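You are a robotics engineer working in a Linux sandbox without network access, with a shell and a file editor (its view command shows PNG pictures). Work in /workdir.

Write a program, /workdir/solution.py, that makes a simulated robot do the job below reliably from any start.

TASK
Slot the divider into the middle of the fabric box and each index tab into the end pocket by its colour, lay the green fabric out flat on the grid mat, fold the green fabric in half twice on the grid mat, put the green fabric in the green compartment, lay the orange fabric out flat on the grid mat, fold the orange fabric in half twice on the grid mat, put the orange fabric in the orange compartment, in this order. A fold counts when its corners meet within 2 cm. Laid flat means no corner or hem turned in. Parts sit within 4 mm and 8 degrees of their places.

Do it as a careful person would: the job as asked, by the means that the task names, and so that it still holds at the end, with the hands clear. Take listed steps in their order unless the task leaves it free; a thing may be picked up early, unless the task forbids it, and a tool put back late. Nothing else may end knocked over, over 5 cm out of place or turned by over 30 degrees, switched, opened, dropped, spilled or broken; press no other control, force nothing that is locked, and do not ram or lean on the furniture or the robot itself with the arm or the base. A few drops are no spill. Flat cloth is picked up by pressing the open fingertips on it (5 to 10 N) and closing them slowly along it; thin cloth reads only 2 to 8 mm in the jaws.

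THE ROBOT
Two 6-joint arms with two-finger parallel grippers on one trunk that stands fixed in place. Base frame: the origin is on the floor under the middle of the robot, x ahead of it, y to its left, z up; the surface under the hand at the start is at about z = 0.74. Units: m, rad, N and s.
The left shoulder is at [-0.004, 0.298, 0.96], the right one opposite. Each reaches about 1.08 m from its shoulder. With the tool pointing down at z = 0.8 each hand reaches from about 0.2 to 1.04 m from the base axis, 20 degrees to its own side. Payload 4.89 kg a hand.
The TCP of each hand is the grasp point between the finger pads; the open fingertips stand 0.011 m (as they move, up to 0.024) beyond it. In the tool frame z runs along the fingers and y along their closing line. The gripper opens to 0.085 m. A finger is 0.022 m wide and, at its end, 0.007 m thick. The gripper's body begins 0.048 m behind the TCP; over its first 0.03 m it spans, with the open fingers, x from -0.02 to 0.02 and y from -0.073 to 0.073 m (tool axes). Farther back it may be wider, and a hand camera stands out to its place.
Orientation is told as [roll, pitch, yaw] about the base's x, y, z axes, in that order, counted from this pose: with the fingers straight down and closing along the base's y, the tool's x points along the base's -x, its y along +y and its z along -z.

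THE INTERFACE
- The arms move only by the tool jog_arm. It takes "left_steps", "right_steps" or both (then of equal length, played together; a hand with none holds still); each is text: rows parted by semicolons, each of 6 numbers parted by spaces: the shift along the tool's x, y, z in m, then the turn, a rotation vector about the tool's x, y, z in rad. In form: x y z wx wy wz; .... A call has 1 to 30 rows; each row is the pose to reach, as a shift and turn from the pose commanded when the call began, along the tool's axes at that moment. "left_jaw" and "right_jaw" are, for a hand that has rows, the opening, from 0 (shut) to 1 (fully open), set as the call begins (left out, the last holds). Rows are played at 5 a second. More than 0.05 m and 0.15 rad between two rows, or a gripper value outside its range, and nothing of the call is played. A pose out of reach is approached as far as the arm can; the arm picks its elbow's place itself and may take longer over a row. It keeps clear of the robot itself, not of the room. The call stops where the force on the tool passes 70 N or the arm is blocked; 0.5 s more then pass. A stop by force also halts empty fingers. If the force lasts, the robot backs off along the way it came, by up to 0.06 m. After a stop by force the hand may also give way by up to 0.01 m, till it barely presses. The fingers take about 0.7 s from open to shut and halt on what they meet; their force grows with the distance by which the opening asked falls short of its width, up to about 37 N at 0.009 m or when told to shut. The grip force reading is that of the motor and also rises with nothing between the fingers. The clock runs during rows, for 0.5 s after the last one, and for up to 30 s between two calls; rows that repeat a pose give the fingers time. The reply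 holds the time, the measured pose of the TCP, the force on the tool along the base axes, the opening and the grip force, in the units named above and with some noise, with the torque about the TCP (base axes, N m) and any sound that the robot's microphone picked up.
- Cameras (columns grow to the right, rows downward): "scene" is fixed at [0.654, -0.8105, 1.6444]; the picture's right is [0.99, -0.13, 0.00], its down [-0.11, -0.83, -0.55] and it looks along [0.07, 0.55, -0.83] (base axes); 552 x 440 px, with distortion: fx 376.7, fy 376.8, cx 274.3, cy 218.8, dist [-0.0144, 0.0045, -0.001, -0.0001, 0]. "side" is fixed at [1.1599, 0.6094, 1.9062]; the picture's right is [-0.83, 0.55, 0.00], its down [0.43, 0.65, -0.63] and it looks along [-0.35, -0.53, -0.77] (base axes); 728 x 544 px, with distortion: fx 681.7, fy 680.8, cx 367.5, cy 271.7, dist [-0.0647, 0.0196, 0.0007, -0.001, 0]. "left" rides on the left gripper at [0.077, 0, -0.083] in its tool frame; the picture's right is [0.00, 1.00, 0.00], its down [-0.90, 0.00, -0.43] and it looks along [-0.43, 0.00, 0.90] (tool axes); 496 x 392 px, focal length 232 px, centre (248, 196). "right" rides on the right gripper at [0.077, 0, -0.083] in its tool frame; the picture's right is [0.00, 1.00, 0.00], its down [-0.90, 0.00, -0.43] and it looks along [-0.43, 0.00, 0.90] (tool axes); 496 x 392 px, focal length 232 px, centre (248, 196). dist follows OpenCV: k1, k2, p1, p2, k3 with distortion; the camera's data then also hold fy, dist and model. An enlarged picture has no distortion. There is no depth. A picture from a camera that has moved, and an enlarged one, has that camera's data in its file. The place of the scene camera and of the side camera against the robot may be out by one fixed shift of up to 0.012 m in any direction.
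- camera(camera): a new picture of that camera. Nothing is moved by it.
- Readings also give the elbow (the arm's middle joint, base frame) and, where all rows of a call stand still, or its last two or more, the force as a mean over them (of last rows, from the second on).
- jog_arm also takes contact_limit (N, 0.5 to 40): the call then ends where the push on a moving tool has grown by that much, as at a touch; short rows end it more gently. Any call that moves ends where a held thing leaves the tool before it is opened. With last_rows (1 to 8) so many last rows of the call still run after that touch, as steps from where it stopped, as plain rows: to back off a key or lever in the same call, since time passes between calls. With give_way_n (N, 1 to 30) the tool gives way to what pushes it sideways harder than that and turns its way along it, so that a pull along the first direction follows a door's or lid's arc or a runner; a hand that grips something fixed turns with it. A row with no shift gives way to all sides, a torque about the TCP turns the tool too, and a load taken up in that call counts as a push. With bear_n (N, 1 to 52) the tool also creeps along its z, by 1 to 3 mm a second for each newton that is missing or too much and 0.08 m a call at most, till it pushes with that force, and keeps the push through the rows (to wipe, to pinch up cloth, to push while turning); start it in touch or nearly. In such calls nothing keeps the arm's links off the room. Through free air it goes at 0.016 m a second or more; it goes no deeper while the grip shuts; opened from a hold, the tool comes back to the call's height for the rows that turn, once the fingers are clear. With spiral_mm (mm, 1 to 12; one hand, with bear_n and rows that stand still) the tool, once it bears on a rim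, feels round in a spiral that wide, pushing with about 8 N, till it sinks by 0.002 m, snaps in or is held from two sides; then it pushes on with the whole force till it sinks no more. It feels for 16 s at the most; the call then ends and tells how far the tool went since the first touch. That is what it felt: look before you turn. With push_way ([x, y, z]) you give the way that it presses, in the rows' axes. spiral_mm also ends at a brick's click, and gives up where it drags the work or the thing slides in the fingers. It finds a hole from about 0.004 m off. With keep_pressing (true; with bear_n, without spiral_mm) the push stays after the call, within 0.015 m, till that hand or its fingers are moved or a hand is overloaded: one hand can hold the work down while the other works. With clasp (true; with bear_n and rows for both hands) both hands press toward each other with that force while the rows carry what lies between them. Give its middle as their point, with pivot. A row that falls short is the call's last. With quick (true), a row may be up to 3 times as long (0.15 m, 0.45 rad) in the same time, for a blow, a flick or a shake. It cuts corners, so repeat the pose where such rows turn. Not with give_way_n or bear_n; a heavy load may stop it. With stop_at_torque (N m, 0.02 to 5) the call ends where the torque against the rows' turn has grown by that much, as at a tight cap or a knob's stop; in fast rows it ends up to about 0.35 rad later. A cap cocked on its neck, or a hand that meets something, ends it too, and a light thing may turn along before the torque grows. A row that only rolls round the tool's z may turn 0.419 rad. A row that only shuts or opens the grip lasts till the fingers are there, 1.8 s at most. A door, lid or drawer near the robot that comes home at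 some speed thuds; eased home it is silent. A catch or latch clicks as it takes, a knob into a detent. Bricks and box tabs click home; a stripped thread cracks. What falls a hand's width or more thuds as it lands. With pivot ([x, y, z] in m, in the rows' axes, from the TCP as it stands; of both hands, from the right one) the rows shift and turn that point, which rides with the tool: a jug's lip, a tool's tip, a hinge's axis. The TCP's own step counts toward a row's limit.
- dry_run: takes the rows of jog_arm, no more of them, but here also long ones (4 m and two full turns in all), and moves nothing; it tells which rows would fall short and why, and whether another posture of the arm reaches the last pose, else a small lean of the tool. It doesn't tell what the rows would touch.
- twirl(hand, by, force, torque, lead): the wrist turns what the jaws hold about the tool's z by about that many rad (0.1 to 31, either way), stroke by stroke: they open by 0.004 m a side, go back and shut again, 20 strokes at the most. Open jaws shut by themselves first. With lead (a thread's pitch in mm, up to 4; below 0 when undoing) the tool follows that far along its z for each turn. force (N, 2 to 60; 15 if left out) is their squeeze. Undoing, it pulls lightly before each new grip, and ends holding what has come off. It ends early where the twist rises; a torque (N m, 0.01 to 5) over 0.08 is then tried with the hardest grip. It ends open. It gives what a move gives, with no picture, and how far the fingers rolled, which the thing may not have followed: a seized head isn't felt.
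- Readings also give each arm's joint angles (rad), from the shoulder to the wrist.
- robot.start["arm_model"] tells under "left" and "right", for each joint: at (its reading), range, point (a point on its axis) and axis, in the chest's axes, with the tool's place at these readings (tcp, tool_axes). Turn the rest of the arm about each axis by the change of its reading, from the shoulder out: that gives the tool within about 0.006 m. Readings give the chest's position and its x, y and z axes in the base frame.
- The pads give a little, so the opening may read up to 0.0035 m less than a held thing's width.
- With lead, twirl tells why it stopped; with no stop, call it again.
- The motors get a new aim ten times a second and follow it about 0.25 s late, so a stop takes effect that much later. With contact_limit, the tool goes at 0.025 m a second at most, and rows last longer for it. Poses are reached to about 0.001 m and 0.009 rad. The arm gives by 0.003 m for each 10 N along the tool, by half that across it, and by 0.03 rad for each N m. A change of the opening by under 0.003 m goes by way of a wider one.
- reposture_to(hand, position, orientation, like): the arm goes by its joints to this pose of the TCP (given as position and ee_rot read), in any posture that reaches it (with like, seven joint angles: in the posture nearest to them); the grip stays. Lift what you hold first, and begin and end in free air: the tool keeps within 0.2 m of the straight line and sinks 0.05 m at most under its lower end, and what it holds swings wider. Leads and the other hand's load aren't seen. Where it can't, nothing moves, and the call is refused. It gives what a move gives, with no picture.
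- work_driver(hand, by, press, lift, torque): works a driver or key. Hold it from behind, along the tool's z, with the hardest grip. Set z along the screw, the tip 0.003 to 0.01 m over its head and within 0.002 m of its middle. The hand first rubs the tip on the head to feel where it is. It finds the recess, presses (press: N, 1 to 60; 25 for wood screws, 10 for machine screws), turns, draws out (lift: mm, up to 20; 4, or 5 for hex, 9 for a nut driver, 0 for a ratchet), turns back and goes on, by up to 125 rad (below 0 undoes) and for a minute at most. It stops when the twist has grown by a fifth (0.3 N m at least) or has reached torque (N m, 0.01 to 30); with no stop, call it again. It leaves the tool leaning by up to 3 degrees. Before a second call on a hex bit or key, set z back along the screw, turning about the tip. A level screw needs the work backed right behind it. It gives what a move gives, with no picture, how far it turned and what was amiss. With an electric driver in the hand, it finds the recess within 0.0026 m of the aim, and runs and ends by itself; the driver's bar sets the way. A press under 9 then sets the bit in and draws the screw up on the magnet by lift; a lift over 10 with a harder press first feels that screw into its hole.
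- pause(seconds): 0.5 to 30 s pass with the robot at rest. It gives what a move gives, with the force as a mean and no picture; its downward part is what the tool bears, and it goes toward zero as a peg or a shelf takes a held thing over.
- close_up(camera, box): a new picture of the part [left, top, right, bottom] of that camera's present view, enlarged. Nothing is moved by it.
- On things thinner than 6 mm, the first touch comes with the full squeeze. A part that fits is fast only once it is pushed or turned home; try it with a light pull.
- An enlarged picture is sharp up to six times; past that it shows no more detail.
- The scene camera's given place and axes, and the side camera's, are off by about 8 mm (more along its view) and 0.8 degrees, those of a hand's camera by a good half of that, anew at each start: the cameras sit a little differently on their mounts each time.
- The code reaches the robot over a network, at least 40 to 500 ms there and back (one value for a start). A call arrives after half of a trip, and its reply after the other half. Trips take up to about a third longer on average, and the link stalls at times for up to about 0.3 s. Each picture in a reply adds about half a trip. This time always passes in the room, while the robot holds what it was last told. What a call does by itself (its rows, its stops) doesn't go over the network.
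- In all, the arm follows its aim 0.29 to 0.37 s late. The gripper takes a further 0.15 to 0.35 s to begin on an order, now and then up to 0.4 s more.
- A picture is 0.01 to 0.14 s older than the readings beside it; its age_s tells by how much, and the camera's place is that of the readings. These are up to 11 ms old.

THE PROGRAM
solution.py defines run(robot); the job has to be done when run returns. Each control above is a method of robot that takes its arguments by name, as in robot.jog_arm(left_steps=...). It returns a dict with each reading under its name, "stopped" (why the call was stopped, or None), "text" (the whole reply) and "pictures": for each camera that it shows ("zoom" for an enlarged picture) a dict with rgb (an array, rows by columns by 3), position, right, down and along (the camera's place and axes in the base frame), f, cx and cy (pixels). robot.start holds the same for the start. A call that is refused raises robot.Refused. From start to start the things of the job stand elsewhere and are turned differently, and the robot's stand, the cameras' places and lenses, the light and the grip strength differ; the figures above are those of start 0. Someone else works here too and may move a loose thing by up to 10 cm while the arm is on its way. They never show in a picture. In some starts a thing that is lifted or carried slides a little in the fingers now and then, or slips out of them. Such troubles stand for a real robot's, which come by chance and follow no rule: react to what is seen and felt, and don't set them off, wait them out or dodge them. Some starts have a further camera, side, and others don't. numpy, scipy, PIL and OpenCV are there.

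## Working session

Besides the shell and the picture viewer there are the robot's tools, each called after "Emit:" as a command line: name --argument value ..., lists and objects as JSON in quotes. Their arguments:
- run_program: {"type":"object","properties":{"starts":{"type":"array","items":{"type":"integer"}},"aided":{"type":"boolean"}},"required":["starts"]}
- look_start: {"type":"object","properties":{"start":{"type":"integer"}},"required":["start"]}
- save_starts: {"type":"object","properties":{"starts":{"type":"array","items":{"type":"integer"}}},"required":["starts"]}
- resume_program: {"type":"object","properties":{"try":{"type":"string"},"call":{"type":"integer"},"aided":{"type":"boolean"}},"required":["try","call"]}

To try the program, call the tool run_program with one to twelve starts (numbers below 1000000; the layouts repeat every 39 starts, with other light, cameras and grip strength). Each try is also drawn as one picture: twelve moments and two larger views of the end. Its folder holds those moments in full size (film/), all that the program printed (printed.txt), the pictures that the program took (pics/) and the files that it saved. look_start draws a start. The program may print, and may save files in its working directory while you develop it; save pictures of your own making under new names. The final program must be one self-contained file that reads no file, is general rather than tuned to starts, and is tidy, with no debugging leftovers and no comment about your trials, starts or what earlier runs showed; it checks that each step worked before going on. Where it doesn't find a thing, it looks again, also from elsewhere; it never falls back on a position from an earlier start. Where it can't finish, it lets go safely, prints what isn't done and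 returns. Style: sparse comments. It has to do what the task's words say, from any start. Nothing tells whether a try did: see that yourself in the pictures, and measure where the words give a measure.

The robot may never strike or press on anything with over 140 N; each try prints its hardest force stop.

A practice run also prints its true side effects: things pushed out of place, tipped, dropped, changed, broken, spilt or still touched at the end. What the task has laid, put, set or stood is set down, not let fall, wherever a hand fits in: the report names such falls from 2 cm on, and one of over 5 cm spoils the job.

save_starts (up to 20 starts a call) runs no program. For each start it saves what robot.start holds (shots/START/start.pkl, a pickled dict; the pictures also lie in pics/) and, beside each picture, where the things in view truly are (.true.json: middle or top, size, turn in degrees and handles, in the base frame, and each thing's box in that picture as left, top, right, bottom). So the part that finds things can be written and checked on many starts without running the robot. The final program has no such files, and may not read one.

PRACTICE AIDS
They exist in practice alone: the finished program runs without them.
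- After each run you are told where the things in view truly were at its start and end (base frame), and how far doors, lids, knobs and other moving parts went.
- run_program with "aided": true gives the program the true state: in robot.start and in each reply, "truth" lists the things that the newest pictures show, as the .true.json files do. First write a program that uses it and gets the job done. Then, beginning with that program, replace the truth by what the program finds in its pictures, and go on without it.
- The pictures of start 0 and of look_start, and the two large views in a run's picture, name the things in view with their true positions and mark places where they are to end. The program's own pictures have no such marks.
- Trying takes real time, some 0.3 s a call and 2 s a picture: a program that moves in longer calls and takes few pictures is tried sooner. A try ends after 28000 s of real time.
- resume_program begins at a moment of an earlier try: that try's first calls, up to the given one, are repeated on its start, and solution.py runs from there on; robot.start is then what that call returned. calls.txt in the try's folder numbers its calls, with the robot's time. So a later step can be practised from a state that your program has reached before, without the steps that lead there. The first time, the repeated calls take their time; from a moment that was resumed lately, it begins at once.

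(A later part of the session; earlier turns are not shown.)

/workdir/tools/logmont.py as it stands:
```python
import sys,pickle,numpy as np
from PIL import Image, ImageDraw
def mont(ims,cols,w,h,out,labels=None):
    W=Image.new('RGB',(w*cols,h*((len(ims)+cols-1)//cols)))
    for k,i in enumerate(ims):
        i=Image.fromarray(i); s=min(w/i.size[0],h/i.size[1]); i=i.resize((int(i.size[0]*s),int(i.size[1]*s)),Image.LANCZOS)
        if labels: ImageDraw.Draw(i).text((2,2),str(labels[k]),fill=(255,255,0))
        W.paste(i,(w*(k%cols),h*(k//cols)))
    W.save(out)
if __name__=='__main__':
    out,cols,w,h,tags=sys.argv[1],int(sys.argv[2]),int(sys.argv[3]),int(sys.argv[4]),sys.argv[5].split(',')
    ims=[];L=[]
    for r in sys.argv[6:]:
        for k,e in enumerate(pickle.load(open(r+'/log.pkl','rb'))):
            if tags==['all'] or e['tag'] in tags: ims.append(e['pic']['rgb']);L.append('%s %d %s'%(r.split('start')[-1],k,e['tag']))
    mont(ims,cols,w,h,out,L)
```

Emit:
run_program --starts '[212,213,214,215,216,217,218,219,220,221,222,223]'

```text
start 212: the program ran to its end; ended at 817 s after 413 calls; force stops 0; side effects: none; picture: runs/033_start212/film.png
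truly, at the start (base frame, m): divider middle [0.994, -0.22, 0.779], turned -86.0 degrees; green index tab middle [0.953, -0.273, 0.774], turned -86.0 degrees; orange index tab middle [0.947, -0.173, 0.774], turned -86.0 degrees; green fabric middle [0.621, -0.487, 0.755]; grid mat top [0.725, -0.226, 0.74], turned -99.0 degrees; green compartment top [0.719, 0.069, 0.746], turned -99.0 degrees; orange fabric middle [0.807, -0.548, 0.756]; orange compartment top [0.891, 0.042, 0.746], turned -99.0 degrees; fabric box middle [0.805, 0.055, 0.765], turned -99.0 degrees; doll bodice middle [0.655, 0.319, 0.758], turned -119.0 degrees; hat bobble middle [0.576, 0.332, 0.749], turned -99.0 degrees; doll hat middle [0.743, 0.3, 0.748], turned -99.0 degrees
truly, at the end (base frame, m): divider middle [0.803, 0.054, 0.779], turned -99.0 degrees; green index tab middle [0.629, 0.082, 0.79], turned -99.0 degrees; orange index tab middle [0.978, 0.026, 0.79], turned -100.0 degrees; green fabric middle [0.719, 0.069, 0.75]; grid mat top [0.725, -0.226, 0.74], turned -99.0 degrees; green compartment top [0.718, 0.068, 0.746], turned -99.0 degrees; orange fabric middle [0.894, 0.041, 0.75]; orange compartment top [0.89, 0.041, 0.746], turned -99.0 degrees; hat bobble middle [0.576, 0.332, 0.749], turned -99.0 degrees; doll bodice middle [0.655, 0.319, 0.758], turned -119.0 degrees; doll hat middle [0.743, 0.3, 0.748], turned -99.0 degrees; fabric box middle [0.804, 0.054, 0.765], turned -99.0 degrees; doll shoe middle [0.596, 0.419, 0.747], turned -129.0 degrees; striped doll stocking middle [0.677, 0.397, 0.758], turned -99.0 degrees
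Done: slot in the divider.
Done: slot in the green index tab.
Done: slot in the orange index tab.
Setback: the pinch missed the green fabric.
The green fabric lies flat on the mat.
Done: spread, fold and stow the green fabric.
The orange fabric lies flat on the mat.
Done: spread, fold and stow the orange fabric.
All done.

start 213: the program ran to its end; ended at 1557 s after 811 calls; force stops 0; side effects: none; picture: runs/033_start213/film.png
truly, at the start (base frame, m): divider middle [0.983, -0.21, 0.779], turned -108.0 degrees; green index tab middle [0.926, -0.244, 0.774], turned -108.0 degrees; orange index tab middle [0.957, -0.149, 0.774], turned -108.0 degrees; green fabric middle [0.62, -0.487, 0.755]; grid mat top [0.725, -0.226, 0.74], turned -99.0 degrees; green compartment top [0.719, 0.069, 0.746], turned -99.0 degrees; orange fabric middle [0.807, -0.548, 0.756]; orange compartment top [0.891, 0.042, 0.746], turned -99.0 degrees; fabric box middle [0.805, 0.055, 0.765], turned -99.0 degrees; doll bodice middle [0.655, 0.319, 0.758], turned -119.0 degrees; doll hat middle [0.743, 0.3, 0.748], turned -99.0 degrees; hat bobble middle [0.576, 0.332, 0.749], turned -99.0 degrees; striped doll stocking middle [0.677, 0.397, 0.758], turned -99.0 degrees; doll flounce middle [0.761, 0.383, 0.747], turned -99.0 degrees; doll shoe middle [0.596, 0.419, 0.747], turned -129.0 degrees
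truly, at the end (base frame, m): divider middle [0.804, 0.055, 0.779], turned -99.0 degrees; green index tab middle [0.629, 0.084, 0.79], turned -100.0 degrees; orange index tab middle [0.978, 0.028, 0.79], turned -100.0 degrees; green fabric middle [0.716, 0.071, 0.75]; grid mat top [0.725, -0.226, 0.74], turned -99.0 degrees; green compartment top [0.718, 0.07, 0.746], turned -99.0 degrees; orange fabric middle [0.892, 0.039, 0.75]; orange compartment top [0.89, 0.042, 0.746], turned -99.0 degrees; hat bobble middle [0.576, 0.332, 0.749], turned -99.0 degrees; doll bodice middle [0.655, 0.319, 0.758], turned -119.0 degrees; fabric box middle [0.804, 0.056, 0.765], turned -99.0 degrees; doll hat middle [0.743, 0.3, 0.748], turned -99.0 degrees; doll shoe middle [0.596, 0.419, 0.747], turned -129.0 degrees; striped doll stocking middle [0.677, 0.397, 0.758], turned -99.0 degrees
Done: slot in the divider.
Done: slot in the green index tab.
Done: slot in the orange index tab.
The green fabric lies flat on the mat.
Done: spread, fold and stow the green fabric.
The orange fabric lies flat on the mat.
Setback: the orange fabric is out of shape.
Setback: the pinch missed the orange fabric.
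Setback: the pinch missed the orange fabric.
The orange fabric lies flat on the mat.
Setback: the orange fabric is out of shape.
The orange fabric lies flat on the mat.
Done: spread, fold and stow the orange fabric.
All done.

start 214: the program ran to its end; ended at 1217 s after 637 calls; force stops 0; side effects: none; picture: runs/033_start214/film.png
truly, at the start (base frame, m): divider middle [0.997, -0.211, 0.779], turned -128.0 degrees; green index tab middle [0.932, -0.224, 0.774], turned -128.0 degrees; orange index tab middle [0.993, -0.145, 0.774], turned -128.0 degrees; green fabric middle [0.621, -0.487, 0.755]; grid mat top [0.725, -0.226, 0.74], turned -99.0 degrees; green compartment top [0.719, 0.069, 0.746], turned -99.0 degrees; orange fabric middle [0.807, -0.548, 0.756]; orange compartment top [0.891, 0.042, 0.746], turned -99.0 degrees; fabric box middle [0.805, 0.055, 0.765], turned -99.0 degrees; doll bodice middle [0.655, 0.319, 0.758], turned -119.0 degrees; hat bobble middle [0.576, 0.332, 0.749], turned -99.0 degrees
truly, at the end (base frame, m): divider middle [0.801, 0.056, 0.779], turned -99.0 degrees; green index tab middle [0.627, 0.084, 0.79], turned -99.0 degrees; orange index tab middle [0.977, 0.03, 0.79], turned 81.0 degrees; green fabric middle [0.708, 0.08, 0.752]; grid mat top [0.725, -0.226, 0.74], turned -99.0 degrees; green compartment top [0.716, 0.07, 0.746], turned -99.0 degrees; orange fabric middle [0.884, 0.047, 0.75]; orange compartment top [0.888, 0.043, 0.746], turned -99.0 degrees; hat bobble middle [0.576, 0.332, 0.749], turned -99.0 degrees; doll bodice middle [0.655, 0.319, 0.758], turned -119.0 degrees; fabric box middle [0.802, 0.056, 0.765], turned -99.0 degrees; doll hat middle [0.743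, 0.3, 0.748], turned -99.0 degrees; doll shoe middle [0.596, 0.419, 0.747], turned -129.0 degrees; striped doll stocking middle [0.677, 0.397, 0.758], turned -99.0 degrees
Setback: the divider is no longer where it was.
Done: slot in the divider.
Done: slot in the green index tab.
Setback: the seat of the orange index tab is out of reach.
Setback: the seat of the orange index tab is out of reach.
Done: slot in the orange index tab.
The green fabric lies flat on the mat.
Done: spread, fold and stow the green fabric.
Setback: the orange fabric is not in the fingers.
The orange fabric lies flat on the mat.
Done: spread, fold and stow the orange fabric.
All done.

start 215: the program ran to its end; ended at 890 s after 427 calls; force stops 0; side effects: none; picture: runs/033_start215/film.png
truly, at the start (base frame, m): divider middle [0.958, -0.25, 0.779], turned -93.0 degrees; green index tab middle [0.912, -0.298, 0.774], turned -93.0 degrees; orange index tab middle [0.917, -0.198, 0.774], turned -93.0 degrees; green fabric middle [0.621, -0.487, 0.755]; grid mat top [0.725, -0.226, 0.74], turned -99.0 degrees; green compartment top [0.719, 0.069, 0.746], turned -99.0 degrees; orange fabric middle [0.807, -0.548, 0.756]; orange compartment top [0.891, 0.042, 0.746], turned -99.0 degrees; fabric box middle [0.805, 0.055, 0.765], turned -99.0 degrees; doll bodice middle [0.655, 0.319, 0.758], turned -119.0 degrees; doll hat middle [0.743, 0.3, 0.748], turned -99.0 degrees; hat bobble middle [0.576, 0.332, 0.749], turned -99.0 degrees; striped doll stocking middle [0.677, 0.397, 0.758], turned -99.0 degrees
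truly, at the end (base frame, m): divider middle [0.805, 0.055, 0.779], turned -99.0 degrees; green index tab middle [0.631, 0.082, 0.79], turned -99.0 degrees; orange index tab middle [0.98, 0.028, 0.79], turned -100.0 degrees; green fabric middle [0.72, 0.066, 0.749]; grid mat top [0.725, -0.226, 0.74], turned -99.0 degrees; green compartment top [0.72, 0.069, 0.746], turned -99.0 degrees; orange fabric middle [0.889, 0.046, 0.749]; orange compartment top [0.892, 0.042, 0.746], turned -99.0 degrees; hat bobble middle [0.576, 0.332, 0.749], turned -99.0 degrees; doll bodice middle [0.655, 0.319, 0.758], turned -119.0 degrees; doll hat middle [0.743, 0.3, 0.748], turned -99.0 degrees; fabric box middle [0.806, 0.055, 0.765], turned -99.0 degrees; doll shoe middle [0.596, 0.419, 0.747], turned -129.0 degrees; striped doll stocking middle [0.677, 0.397, 0.758], turned -99.0 degrees
Done: slot in the divider.
Done: slot in the green index tab.
Done: slot in the orange index tab.
The green fabric lies flat on the mat.
Done: spread, fold and stow the green fabric.
Setback: the pinch missed the orange fabric.
The orange fabric lies flat on the mat.
Done: spread, fold and stow the orange fabric.
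All done.

start 216: the program ran to its end; ended at 1299 s after 623 calls; force stops 0; side effects: none; picture: runs/033_start216/film.png
truly, at the start (base frame, m): divider middle [0.956, -0.237, 0.779], turned -114.0 degrees; green index tab middle [0.896, -0.265, 0.774], turned -114.0 degrees; orange index tab middle [0.936, -0.174, 0.774], turned -114.0 degrees; green fabric middle [0.621, -0.487, 0.755]; grid mat top [0.725, -0.226, 0.74], turned -99.0 degrees; green compartment top [0.719, 0.069, 0.746], turned -99.0 degrees; orange fabric middle [0.807, -0.548, 0.756]; orange compartment top [0.891, 0.042, 0.746], turned -99.0 degrees; fabric box middle [0.805, 0.055, 0.765], turned -99.0 degrees; doll bodice middle [0.655, 0.319, 0.758], turned -119.0 degrees; hat bobble middle [0.576, 0.332, 0.749], turned -99.0 degrees; doll hat middle [0.743, 0.3, 0.748], turned -99.0 degrees
truly, at the end (base frame, m): divider middle [0.805, 0.055, 0.779], turned -99.0 degrees; green index tab middle [0.63, 0.084, 0.79], turned -99.0 degrees; orange index tab middle [0.98, 0.027, 0.79], turned -100.0 degrees; green fabric middle [0.714, 0.065, 0.75]; grid mat top [0.725, -0.226, 0.74], turned -99.0 degrees; green compartment top [0.719, 0.069, 0.746], turned -99.0 degrees; orange fabric middle [0.889, 0.049, 0.751]; orange compartment top [0.891, 0.042, 0.746], turned -99.0 degrees; hat bobble middle [0.576, 0.332, 0.749], turned -99.0 degrees; doll bodice middle [0.655, 0.319, 0.758], turned -119.0 degrees; doll hat middle [0.743, 0.3, 0.748], turned -99.0 degrees; fabric box middle [0.805, 0.056, 0.765], turned -99.0 degrees; doll shoe middle [0.596, 0.419, 0.747], turned -129.0 degrees; striped doll stocking middle [0.677, 0.397, 0.758], turned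 -99.0 degrees
Setback: the divider is not in the fingers.
Setback: the fingers missed the divider.
Done: slot in the divider.
Done: slot in the green index tab.
Done: slot in the orange index tab.
The green fabric lies flat on the mat.
Done: spread, fold and stow the green fabric.
Setback: the pinch missed the orange fabric.
The orange fabric lies flat on the mat.
Done: spread, fold and stow the orange fabric.
All done.

start 217: the program ran to its end; ended at 1325 s after 665 calls; force stops 0; side effects: none; picture: runs/033_start217/film.png
truly, at the start (base frame, m): divider middle [0.963, -0.296, 0.779], turned -96.0 degrees; green index tab middle [0.914, -0.341, 0.774], turned -96.0 degrees; orange index tab middle [0.924, -0.242, 0.774], turned -96.0 degrees; green fabric middle [0.62, -0.487, 0.755]; grid mat top [0.725, -0.226, 0.74], turned -99.0 degrees; green compartment top [0.719, 0.069, 0.746], turned -99.0 degrees; orange fabric middle [0.807, -0.548, 0.756]; orange compartment top [0.891, 0.042, 0.746], turned -99.0 degrees; fabric box middle [0.805, 0.055, 0.765], turned -99.0 degrees; doll bodice middle [0.655, 0.319, 0.758], turned -119.0 degrees; hat bobble middle [0.576, 0.332, 0.749], turned -99.0 degrees; yellow doll t-shirt middle [0.694, -0.856, 0.761]; doll hat middle [0.743, 0.3, 0.748], turned -99.0 degrees
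truly, at the end (base frame, m): divider middle [0.802, 0.059, 0.779], turned -100.0 degrees; green index tab middle [0.628, 0.092, 0.79], turned -100.0 degrees; orange index tab middle [0.976, 0.03, 0.79], turned -101.0 degrees; green fabric middle [0.71, 0.078, 0.75]; grid mat top [0.725, -0.226, 0.74], turned -99.0 degrees; green compartment top [0.717, 0.075, 0.746], turned -100.0 degrees; orange fabric middle [0.883, 0.052, 0.751]; orange compartment top [0.888, 0.045, 0.746], turned -100.0 degrees; hat bobble middle [0.576, 0.332, 0.749], turned -99.0 degrees; doll bodice middle [0.655, 0.319, 0.758], turned -119.0 degrees; fabric box middle [0.802, 0.06, 0.765], turned -100.0 degrees; doll hat middle [0.743, 0.3, 0.748], turned -99.0 degrees; doll shoe middle [0.596, 0.419, 0.747], turned -129.0 degrees; striped doll stocking middle [0.677, 0.397, 0.758], turned -99.0 degrees
Done: slot in the divider.
Done: slot in the green index tab.
Done: slot in the orange index tab.
The green fabric lies flat on the mat.
Done: spread, fold and stow the green fabric.
Setback: the pinch missed the orange fabric.
The orange fabric lies flat on the mat.
Setback: the orange fabric is out of shape.
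The orange fabric lies flat on the mat.
Done: spread, fold and stow the orange fabric.
All done.

start 218: the program ran to its end; ended at 833 s after 475 calls; force stops 0; side effects: none; picture: runs/033_start218/film.png
truly, at the start (base frame, m): divider middle [1.003, -0.222, 0.779], turned -98.0 degrees; green index tab middle [0.952, -0.265, 0.774], turned -98.0 degrees; orange index tab middle [0.966, -0.166, 0.774], turned -98.0 degrees; green fabric middle [0.62, -0.487, 0.755]; grid mat top [0.725, -0.226, 0.74], turned -99.0 degrees; green compartment top [0.719, 0.069, 0.746], turned -99.0 degrees; orange fabric middle [0.807, -0.548, 0.756]; orange compartment top [0.891, 0.042, 0.746], turned -99.0 degrees; fabric box middle [0.805, 0.055, 0.765], turned -99.0 degrees; doll bodice middle [0.655, 0.319, 0.758], turned -119.0 degrees; hat bobble middle [0.576, 0.332, 0.749], turned -99.0 degrees; doll hat middle [0.743, 0.3, 0.748], turned -99.0 degrees
truly, at the end (base frame, m): divider middle [0.804, 0.058, 0.779], turned -99.0 degrees; green index tab middle [0.63, 0.085, 0.79], turned -99.0 degrees; orange index tab middle [0.979, 0.032, 0.79], turned -100.0 degrees; green fabric middle [0.717, 0.08, 0.75]; grid mat top [0.725, -0.226, 0.74], turned -99.0 degrees; green compartment top [0.718, 0.071, 0.746], turned -99.0 degrees; orange fabric middle [0.894, 0.047, 0.75]; orange compartment top [0.89, 0.045, 0.746], turned -99.0 degrees; hat bobble middle [0.576, 0.332, 0.749], turned -99.0 degrees; doll bodice middle [0.655, 0.319, 0.758], turned -119.0 degrees; doll hat middle [0.743, 0.3, 0.748], turned -99.0 degrees; fabric box middle [0.804, 0.058, 0.765], turned -99.0 degrees; doll shoe middle [0.596, 0.419, 0.747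], turned -129.0 degrees; striped doll stocking middle [0.677, 0.397, 0.758], turned -99.0 degrees
Setback: the divider is not in the fingers.
Done: slot in the divider.
Done: slot in the green index tab.
Done: slot in the orange index tab.
The green fabric lies flat on the mat.
Done: spread, fold and stow the green fabric.
Setback: the pinch missed the orange fabric.
The orange fabric lies flat on the mat.
Done: spread, fold and stow the orange fabric.
All done.

start 219: the program ran to its end; ended at 766 s after 400 calls; force stops 0; side effects: none; picture: runs/033_start219/film.png
truly, at the start (base frame, m): divider middle [0.976, -0.211, 0.779], turned -133.0 degrees; green index tab middle [0.91, -0.218, 0.774], turned -133.0 degrees; orange index tab middle [0.977, -0.144, 0.774], turned -133.0 degrees; green fabric middle [0.621, -0.487, 0.755]; grid mat top [0.725, -0.226, 0.74], turned -99.0 degrees; green compartment top [0.719, 0.069, 0.746], turned -99.0 degrees; orange fabric middle [0.807, -0.548, 0.756]; orange compartment top [0.891, 0.042, 0.746], turned -99.0 degrees; fabric box middle [0.805, 0.055, 0.765], turned -99.0 degrees; doll bodice middle [0.655, 0.319, 0.758], turned -119.0 degrees; hat bobble middle [0.576, 0.332, 0.749], turned -99.0 degrees; doll hat middle [0.743, 0.3, 0.748], turned -99.0 degrees
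truly, at the end (base frame, m): divider middle [0.805, 0.055, 0.779], turned -99.0 degrees; green index tab middle [0.63, 0.083, 0.79], turned -99.0 degrees; orange index tab middle [0.98, 0.027, 0.79], turned -99.0 degrees; green fabric middle [0.712, 0.076, 0.751]; grid mat top [0.725, -0.226, 0.74], turned -99.0 degrees; green compartment top [0.719, 0.069, 0.746], turned -99.0 degrees; orange fabric middle [0.896, 0.044, 0.751]; orange compartment top [0.891, 0.042, 0.746], turned -99.0 degrees; hat bobble middle [0.576, 0.332, 0.749], turned -99.0 degrees; doll bodice middle [0.655, 0.319, 0.758], turned -119.0 degrees; doll hat middle [0.743, 0.3, 0.748], turned -99.0 degrees; fabric box middle [0.805, 0.055, 0.765], turned -99.0 degrees; doll shoe middle [0.596, 0.419, 0.747], turned -129.0 degrees; striped doll stocking middle [0.677, 0.397, 0.758], turned -99.0 degrees
Done: slot in the divider.
Done: slot in the green index tab.
Done: slot in the orange index tab.
The green fabric lies flat on the mat.
Done: spread, fold and stow the green fabric.
Setback: the pinch missed the orange fabric.
Setback: the orange fabric is not in the fingers.
The orange fabric lies flat on the mat.
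Done: spread, fold and stow the orange fabric.
All done.

start 220: the program ran to its end; ended at 1008 s after 471 calls; force stops 0; side effects: none; picture: runs/033_start220/film.png
truly, at the start (base frame, m): divider middle [1.001, -0.23, 0.779], turned -72.0 degrees; green index tab middle [0.975, -0.291, 0.774], turned -72.0 degrees; orange index tab middle [0.943, -0.196, 0.774], turned -72.0 degrees; green fabric middle [0.621, -0.487, 0.755]; grid mat top [0.725, -0.226, 0.74], turned -99.0 degrees; green compartment top [0.719, 0.069, 0.746], turned -99.0 degrees; orange fabric middle [0.807, -0.548, 0.756]; orange compartment top [0.891, 0.042, 0.746], turned -99.0 degrees; fabric box middle [0.805, 0.055, 0.765], turned -99.0 degrees; doll bodice middle [0.655, 0.319, 0.758], turned -119.0 degrees; hat bobble middle [0.576, 0.332, 0.749], turned -99.0 degrees; doll hat middle [0.743, 0.3, 0.748], turned -99.0 degrees
truly, at the end (base frame, m): divider middle [0.807, 0.054, 0.779], turned 81.0 degrees; green index tab middle [0.633, 0.08, 0.79], turned -99.0 degrees; orange index tab middle [0.981, 0.025, 0.79], turned -100.0 degrees; green fabric middle [0.723, 0.062, 0.749]; grid mat top [0.725, -0.226, 0.74], turned -99.0 degrees; green compartment top [0.721, 0.067, 0.746], turned -99.0 degrees; orange fabric middle [0.894, 0.048, 0.751]; orange compartment top [0.893, 0.04, 0.746], turned -99.0 degrees; hat bobble middle [0.576, 0.332, 0.749], turned -99.0 degrees; doll bodice middle [0.655, 0.319, 0.758], turned -119.0 degrees; doll hat middle [0.743, 0.3, 0.748], turned -99.0 degrees; fabric box middle [0.807, 0.053, 0.765], turned -99.0 degrees; doll shoe middle [0.596, 0.419, 0.747], turned -129.0 degrees; striped doll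 stocking middle [0.677, 0.397, 0.758], turned -99.0 degrees
Done: slot in the divider.
Done: slot in the green index tab.
Done: slot in the orange index tab.
The green fabric lies flat on the mat.
Done: spread, fold and stow the green fabric.
Setback: the pinch missed the orange fabric.
The orange fabric lies flat on the mat.
Done: spread, fold and stow the orange fabric.
All done.

start 221: the program ran to its end; ended at 802 s after 392 calls; force stops 0; side effects: none; picture: runs/033_start221/film.png
truly, at the start (base frame, m): divider middle [0.986, -0.192, 0.779], turned -116.0 degrees; green index tab middle [0.925, -0.217, 0.774], turned -116.0 degrees; orange index tab middle [0.969, -0.127, 0.774], turned -116.0 degrees; green fabric middle [0.621, -0.487, 0.755]; grid mat top [0.725, -0.226, 0.74], turned -99.0 degrees; green compartment top [0.719, 0.069, 0.746], turned -99.0 degrees; orange fabric middle [0.807, -0.548, 0.756]; orange compartment top [0.891, 0.042, 0.746], turned -99.0 degrees; fabric box middle [0.805, 0.055, 0.765], turned -99.0 degrees; doll bodice middle [0.655, 0.319, 0.758], turned -119.0 degrees; hat bobble middle [0.576, 0.332, 0.749], turned -99.0 degrees
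truly, at the end (base frame, m): divider middle [0.805, 0.055, 0.779], turned -99.0 degrees; green index tab middle [0.63, 0.083, 0.79], turned -100.0 degrees; orange index tab middle [0.979, 0.028, 0.79], turned -99.0 degrees; green fabric middle [0.717, 0.072, 0.749]; grid mat top [0.725, -0.226, 0.74], turned -99.0 degrees; green compartment top [0.719, 0.069, 0.746], turned -99.0 degrees; orange fabric middle [0.893, 0.042, 0.75]; orange compartment top [0.891, 0.042, 0.746], turned -99.0 degrees; hat bobble middle [0.576, 0.332, 0.749], turned -99.0 degrees; doll bodice middle [0.655, 0.319, 0.758], turned -119.0 degrees; doll hat middle [0.743, 0.3, 0.748], turned -99.0 degrees; fabric box middle [0.805, 0.055, 0.765], turned -99.0 degrees; doll shoe middle [0.596, 0.419, 0.747], turned -129.0 degrees; striped doll stocking middle [0.677, 0.397, 0.758], turned -99.0 degrees
Done: slot in the divider.
Done: slot in the green index tab.
Done: slot in the orange index tab.
The green fabric lies flat on the mat.
Done: spread, fold and stow the green fabric.
The orange fabric lies flat on the mat.
Done: spread, fold and stow the orange fabric.
All done.

start 222: the program ran to its end; ended at 1180 s after 580 calls; force stops 0; side effects: none; picture: runs/033_start222/film.png
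truly, at the start (base frame, m): divider middle [0.978, -0.236, 0.779], turned -96.0 degrees; green index tab middle [0.929, -0.281, 0.774], turned -96.0 degrees; orange index tab middle [0.939, -0.182, 0.774], turned -96.0 degrees; green fabric middle [0.621, -0.487, 0.755]; grid mat top [0.725, -0.226, 0.74], turned -99.0 degrees; green compartment top [0.719, 0.069, 0.746], turned -99.0 degrees; orange fabric middle [0.807, -0.548, 0.756]; orange compartment top [0.891, 0.042, 0.746], turned -99.0 degrees; fabric box middle [0.805, 0.055, 0.765], turned -99.0 degrees; doll bodice middle [0.655, 0.319, 0.758], turned -119.0 degrees; hat bobble middle [0.576, 0.332, 0.749], turned -99.0 degrees
truly, at the end (base frame, m): divider middle [0.804, 0.056, 0.779], turned -99.0 degrees; green index tab middle [0.629, 0.083, 0.79], turned -99.0 degrees; orange index tab middle [0.978, 0.028, 0.79], turned -100.0 degrees; green fabric middle [0.717, 0.077, 0.75]; grid mat top [0.725, -0.226, 0.74], turned -99.0 degrees; green compartment top [0.718, 0.069, 0.746], turned -99.0 degrees; orange fabric middle [0.897, 0.042, 0.75]; orange compartment top [0.89, 0.042, 0.746], turned -99.0 degrees; hat bobble middle [0.576, 0.332, 0.749], turned -99.0 degrees; doll bodice middle [0.655, 0.319, 0.758], turned -119.0 degrees; fabric box middle [0.804, 0.056, 0.765], turned -99.0 degrees; doll hat middle [0.743, 0.3, 0.748], turned -99.0 degrees; doll shoe middle [0.596, 0.419, 0.747], turned -129.0 degrees; striped doll stocking middle [0.677, 0.397, 0.758], turned -99.0 degrees
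Done: slot in the divider.
Done: slot in the green index tab.
Done: slot in the orange index tab.
The green fabric lies flat on the mat.
Done: spread, fold and stow the green fabric.
Setback: the pinch missed the orange fabric.
The orange fabric lies flat on the mat.
Setback: the orange fabric is out of shape.
The orange fabric lies flat on the mat.
Done: spread, fold and stow the orange fabric.
All done.

start 223: the program ran to its end; ended at 816 s after 440 calls; force stops 0; side effects: none; picture: runs/033_start223/film.png
truly, at the start (base frame, m): divider middle [0.981, -0.265, 0.779], turned -83.0 degrees; green index tab middle [0.944, -0.32, 0.774], turned -83.0 degrees; orange index tab middle [0.931, -0.221, 0.774], turned -83.0 degrees; green fabric middle [0.621, -0.487, 0.755]; grid mat top [0.725, -0.226, 0.74], turned -99.0 degrees; green compartment top [0.719, 0.069, 0.746], turned -99.0 degrees; orange fabric middle [0.807, -0.548, 0.756]; orange compartment top [0.891, 0.042, 0.746], turned -99.0 degrees; fabric box middle [0.805, 0.055, 0.765], turned -99.0 degrees; doll bodice middle [0.655, 0.319, 0.758], turned -119.0 degrees; doll hat middle [0.743, 0.3, 0.748], turned -99.0 degrees; hat bobble middle [0.576, 0.332, 0.749], turned -99.0 degrees; striped doll stocking middle [0.677, 0.397, 0.758], turned -99.0 degrees; doll flounce middle [0.761, 0.383, 0.747], turned -99.0 degrees; doll shoe middle [0.596, 0.419, 0.747], turned -129.0 degrees
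truly, at the end (base frame, m): divider middle [0.801, 0.056, 0.779], turned -99.0 degrees; green index tab middle [0.627, 0.084, 0.79], turned -99.0 degrees; orange index tab middle [0.976, 0.028, 0.79], turned -100.0 degrees; green fabric middle [0.714, 0.075, 0.75]; grid mat top [0.725, -0.226, 0.74], turned -99.0 degrees; green compartment top [0.715, 0.07, 0.746], turned -99.0 degrees; orange fabric middle [0.89, 0.052, 0.751]; orange compartment top [0.887, 0.042, 0.746], turned -99.0 degrees; hat bobble middle [0.576, 0.332, 0.749], turned -99.0 degrees; doll bodice middle [0.655, 0.319, 0.758], turned -119.0 degrees; fabric box middle [0.801, 0.056, 0.765], turned -99.0 degrees; doll hat middle [0.743, 0.3, 0.748], turned -99.0 degrees; doll shoe middle [0.596, 0.419, 0.747], turned -129.0 degrees; striped doll stocking middle [0.677, 0.397, 0.758], turned -99.0 degrees
Done: slot in the divider.
Setback: the green index tab is not where it was expected.
Done: slot in the green index tab.
Done: slot in the orange index tab.
The green fabric lies flat on the mat.
Done: spread, fold and stow the green fabric.
The orange fabric lies flat on the mat.
Done: spread, fold and stow the orange fabric.
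All done.
```

```bash
cd /workdir && cmp solution.py /tmp/final_v1.py && echo same && ls runs | tail -15 && ls runs/033_start212 && ls runs/033_start212/pics | tail -30 && cat runs/033_start212/printed.txt && tail -40 runs/033_start212/calls.txt | cut -c1-160
```

```text
same
032_start149
032_start150
032_start151
033_start212
033_start213
033_start214
033_start215
033_start216
033_start217
033_start218
033_start219
033_start220
033_start221
033_start222
033_start223
calls.txt
film
film.png
pics
printed.txt
solution.py
398_zoom.json
398_zoom.png
408_zoom.json
408_zoom.png
410_zoom.json
410_zoom.png
412_zoom.json
412_zoom.png
419_zoom.json
419_zoom.png
421_zoom.json
421_zoom.png
423_zoom.json
423_zoom.png
433_zoom.json
433_zoom.png
435_zoom.json
435_zoom.png
437_zoom.json
437_zoom.png
444_zoom.json
444_zoom.png
446_zoom.json
446_zoom.png
448_zoom.json
448_zoom.png
449_right.json
449_right.png
462_zoom.json
462_zoom.png
Done: slot in the divider.
Done: slot in the green index tab.
Done: slot in the orange index tab.
Setback: the pinch missed the green fabric.
The green fabric lies flat on the mat.
Done: spread, fold and stow the green fabric.
The orange fabric lies flat on the mat.
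Done: spread, fold and stow the orange fabric.
All done.
374 729.3 s jog_arm
375 729.5 s close_up
376 733.9 s jog_arm
377 735.9 s jog_arm
378 738.5 s jog_arm
379 741.3 s jog_arm
380 747.2 s jog_arm
381 749.4 s jog_arm
382 750.8 s jog_arm
383 754.0 s jog_arm
384 754.2 s close_up
385 755.7 s jog_arm
386 755.9 s close_up
387 757.4 s jog_arm
388 757.6 s close_up
389 760.7 s jog_arm
390 762.0 s jog_arm
391 763.6 s jog_arm
392 768.2 s jog_arm
393 770.5 s jog_arm
394 772.6 s jog_arm
395 772.8 s close_up
396 774.5 s jog_arm
397 774.7 s close_up
398 776.2 s jog_arm
399 776.4 s close_up
400 776.8 s camera
401 781.5 s jog_arm
402 783.6 s jog_arm
403 786.2 s jog_arm
404 788.8 s jog_arm
405 791.8 s jog_arm
406 796.3 s jog_arm
407 798.3 s jog_arm
408 804.7 s jog_arm
409 807.1 s jog_arm
410 808.5 s jog_arm
411 813.1 s jog_arm
412 813.3 s close_up
413 817.2 s jog_arm
```

```bash
cd /workdir && cat tools/lib.py && ls src tools && wc -l src/*.py
```

```text
import glob,sys,pickle,os
sys.path.insert(0,'/workdir/tools')
from logmont import mont
for f in sorted(glob.glob('/workdir/src/[0-9]*.py')): exec(compile(open(f).read(),f,'exec'))
np.set_printoptions(precision=4,suppress=True,linewidth=200)
def start(s): return pickle.load(open(f'/workdir/shots/{s}/start.pkl','rb'))
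def log(r): return pickle.load(open(glob.glob(f'/workdir/runs/{r}')[0]+'/log.pkl','rb'))
def thing(tr,name):
    for t in tr or []:
        if t["name"]==name: return t
def asview(e):
    v=View.__new__(View); v.__dict__.update(e['view']); v.known={}
    if v.rgb.ndim<3: v.rgb=cv2.imdecode(v.rgb,1)
    if 'tool' in e['view']: v.tool=Frame(*e['view']['tool'])
    return v
def draw_mask(v,m,c=(255,255,0)):
    im=v.rgb.copy() if isinstance(v,View) else v
    cv2.drawContours(im,cv2.findContours(m.astype(np.uint8),cv2.RETR_LIST,cv2.CHAIN_APPROX_NONE)[0],-1,c,1); return im
MATF=Frame.flat([.725,-.226,.742],np.radians(-9))
def draw_cloth(v,c,crop=True):
    px=v.project(c.chart.points).astype(np.float32); im=cv2.remap(v.rgb,px,None,cv2.INTER_LINEAR)
    for p,h in zip(c.chart.cell(c.edge),c.hem): cv2.circle(im,tuple(int(round(x)) for x in p),0,(255,255,0) if h else (255,0,255),-1)
    for k in c.corners:
        a,b=(tuple(int(x) for x in c.chart.cell(q)) for q in (k.tip,k.tip+0.03*k.inward)); cv2.line(im,a,b,(255,0,0),2)
    for h in c.hems():
        idx=(h.corner.index+h.sense*np.arange(15,int(h.length*1000),6))%len(c.edge)
        for i in idx:
            p,a,n=c.spot(i); cv2.circle(im,tuple(int(x) for x in c.chart.cell(p+n*(0.008 if h.sense>0 else 0.012))),1,(0,255,255) if h.end else (255,255,255),-1)
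        a,b=(tuple(int(x) for x in c.chart.cell(q)) for q in (h.corner.tip,h.corner.tip+0.02*h.corner.side(h.sense))); cv2.line(im,a,b,(0,0,255) if h.sense>0 else (0,0,0),2)
    im=im[::-1].copy()
    for k in c.corners:
        x,y=c.chart.cell(k.tip+0.04*k.inward); cv2.putText(im,'%.2f/%d'%(k.merit,k.missing*1000),(int(x)-30,im.shape[0]-int(y)),0,0.45,(255,255,255),2); cv2.putText(im,'%.2f/%d'%(k.merit,k.missing*1000),(int(x)-30,im.shape[0]-int(y)),0,0.45,(0,0,0),1)
    if crop:
        x,y=c.chart.cell(c.middle); y=im.shape[0]-y; r=190
        im=cv2.getRectSubPix(im,(2*r,2*r),(float(x),float(y)))
    return im
def colour_of(v):
    ch=Chart(MATF.p,(.13,.13),.003); return max(('green','orange'),key=lambda c:ch.draw(v,dyed(v,c)).sum())
note=mark=report=truly=lambda *a,**k:None
src:
00_core.py
10_vision.py
20_solids.py
22_loose.py
30_cloth.py
35_cell.py
38_fitter.py
40_fabric.py
50_job.py
dev.py
dev2.py

tools:
brief.py
cal2.py
cal3.py
collect.py
colstat.py
crop.py
drops.py
ears.py
ears2.py
endmont.py
fake.py
fakefold.py
fakerun.py
fits.py
flats.py
flats2.py
flats3.py
folds.py
geo.py
hems.py
kin.py
lib.py
logmont.py
mids.py
mont.py
pics.py
reach.py
reach2.py
reach3.py
reach4.py
regauge.py
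s29.py
s29b.py
s29c.py
s30.py
s31.py
s32.py
seq.py
seq2.py
seq3.py
st1.py
st2.py
stow2.py
stow3.py
stowed.py
t1.py
t10.py
t2.py
t3.py
t4.py
t7.py
t8.py
t9.py
t_blk.py
t_blk2.py
t_box.py
t_br.py
t_brown.py
t_cases.py
t_ev.py
t_far.py
t_fold2.py
t_g.py
t_inspect.py
t_neat.py
t_neat2.py
t_plan.py
t_reg.py
t_search.py
t_tone.py
t_two.py
t_v.py
t_why.py
t_z.py
tails.py
tones.py
trials.py
   299 src/00_core.py
   306 src/10_vision.py
   191 src/20_solids.py
   136 src/22_loose.py
   283 src/30_cloth.py
   133 src/35_cell.py
   543 src/38_fitter.py
   626 src/40_fabric.py
    27 src/50_job.py
    70 src/dev.py
    59 src/dev2.py
  2673 total
```

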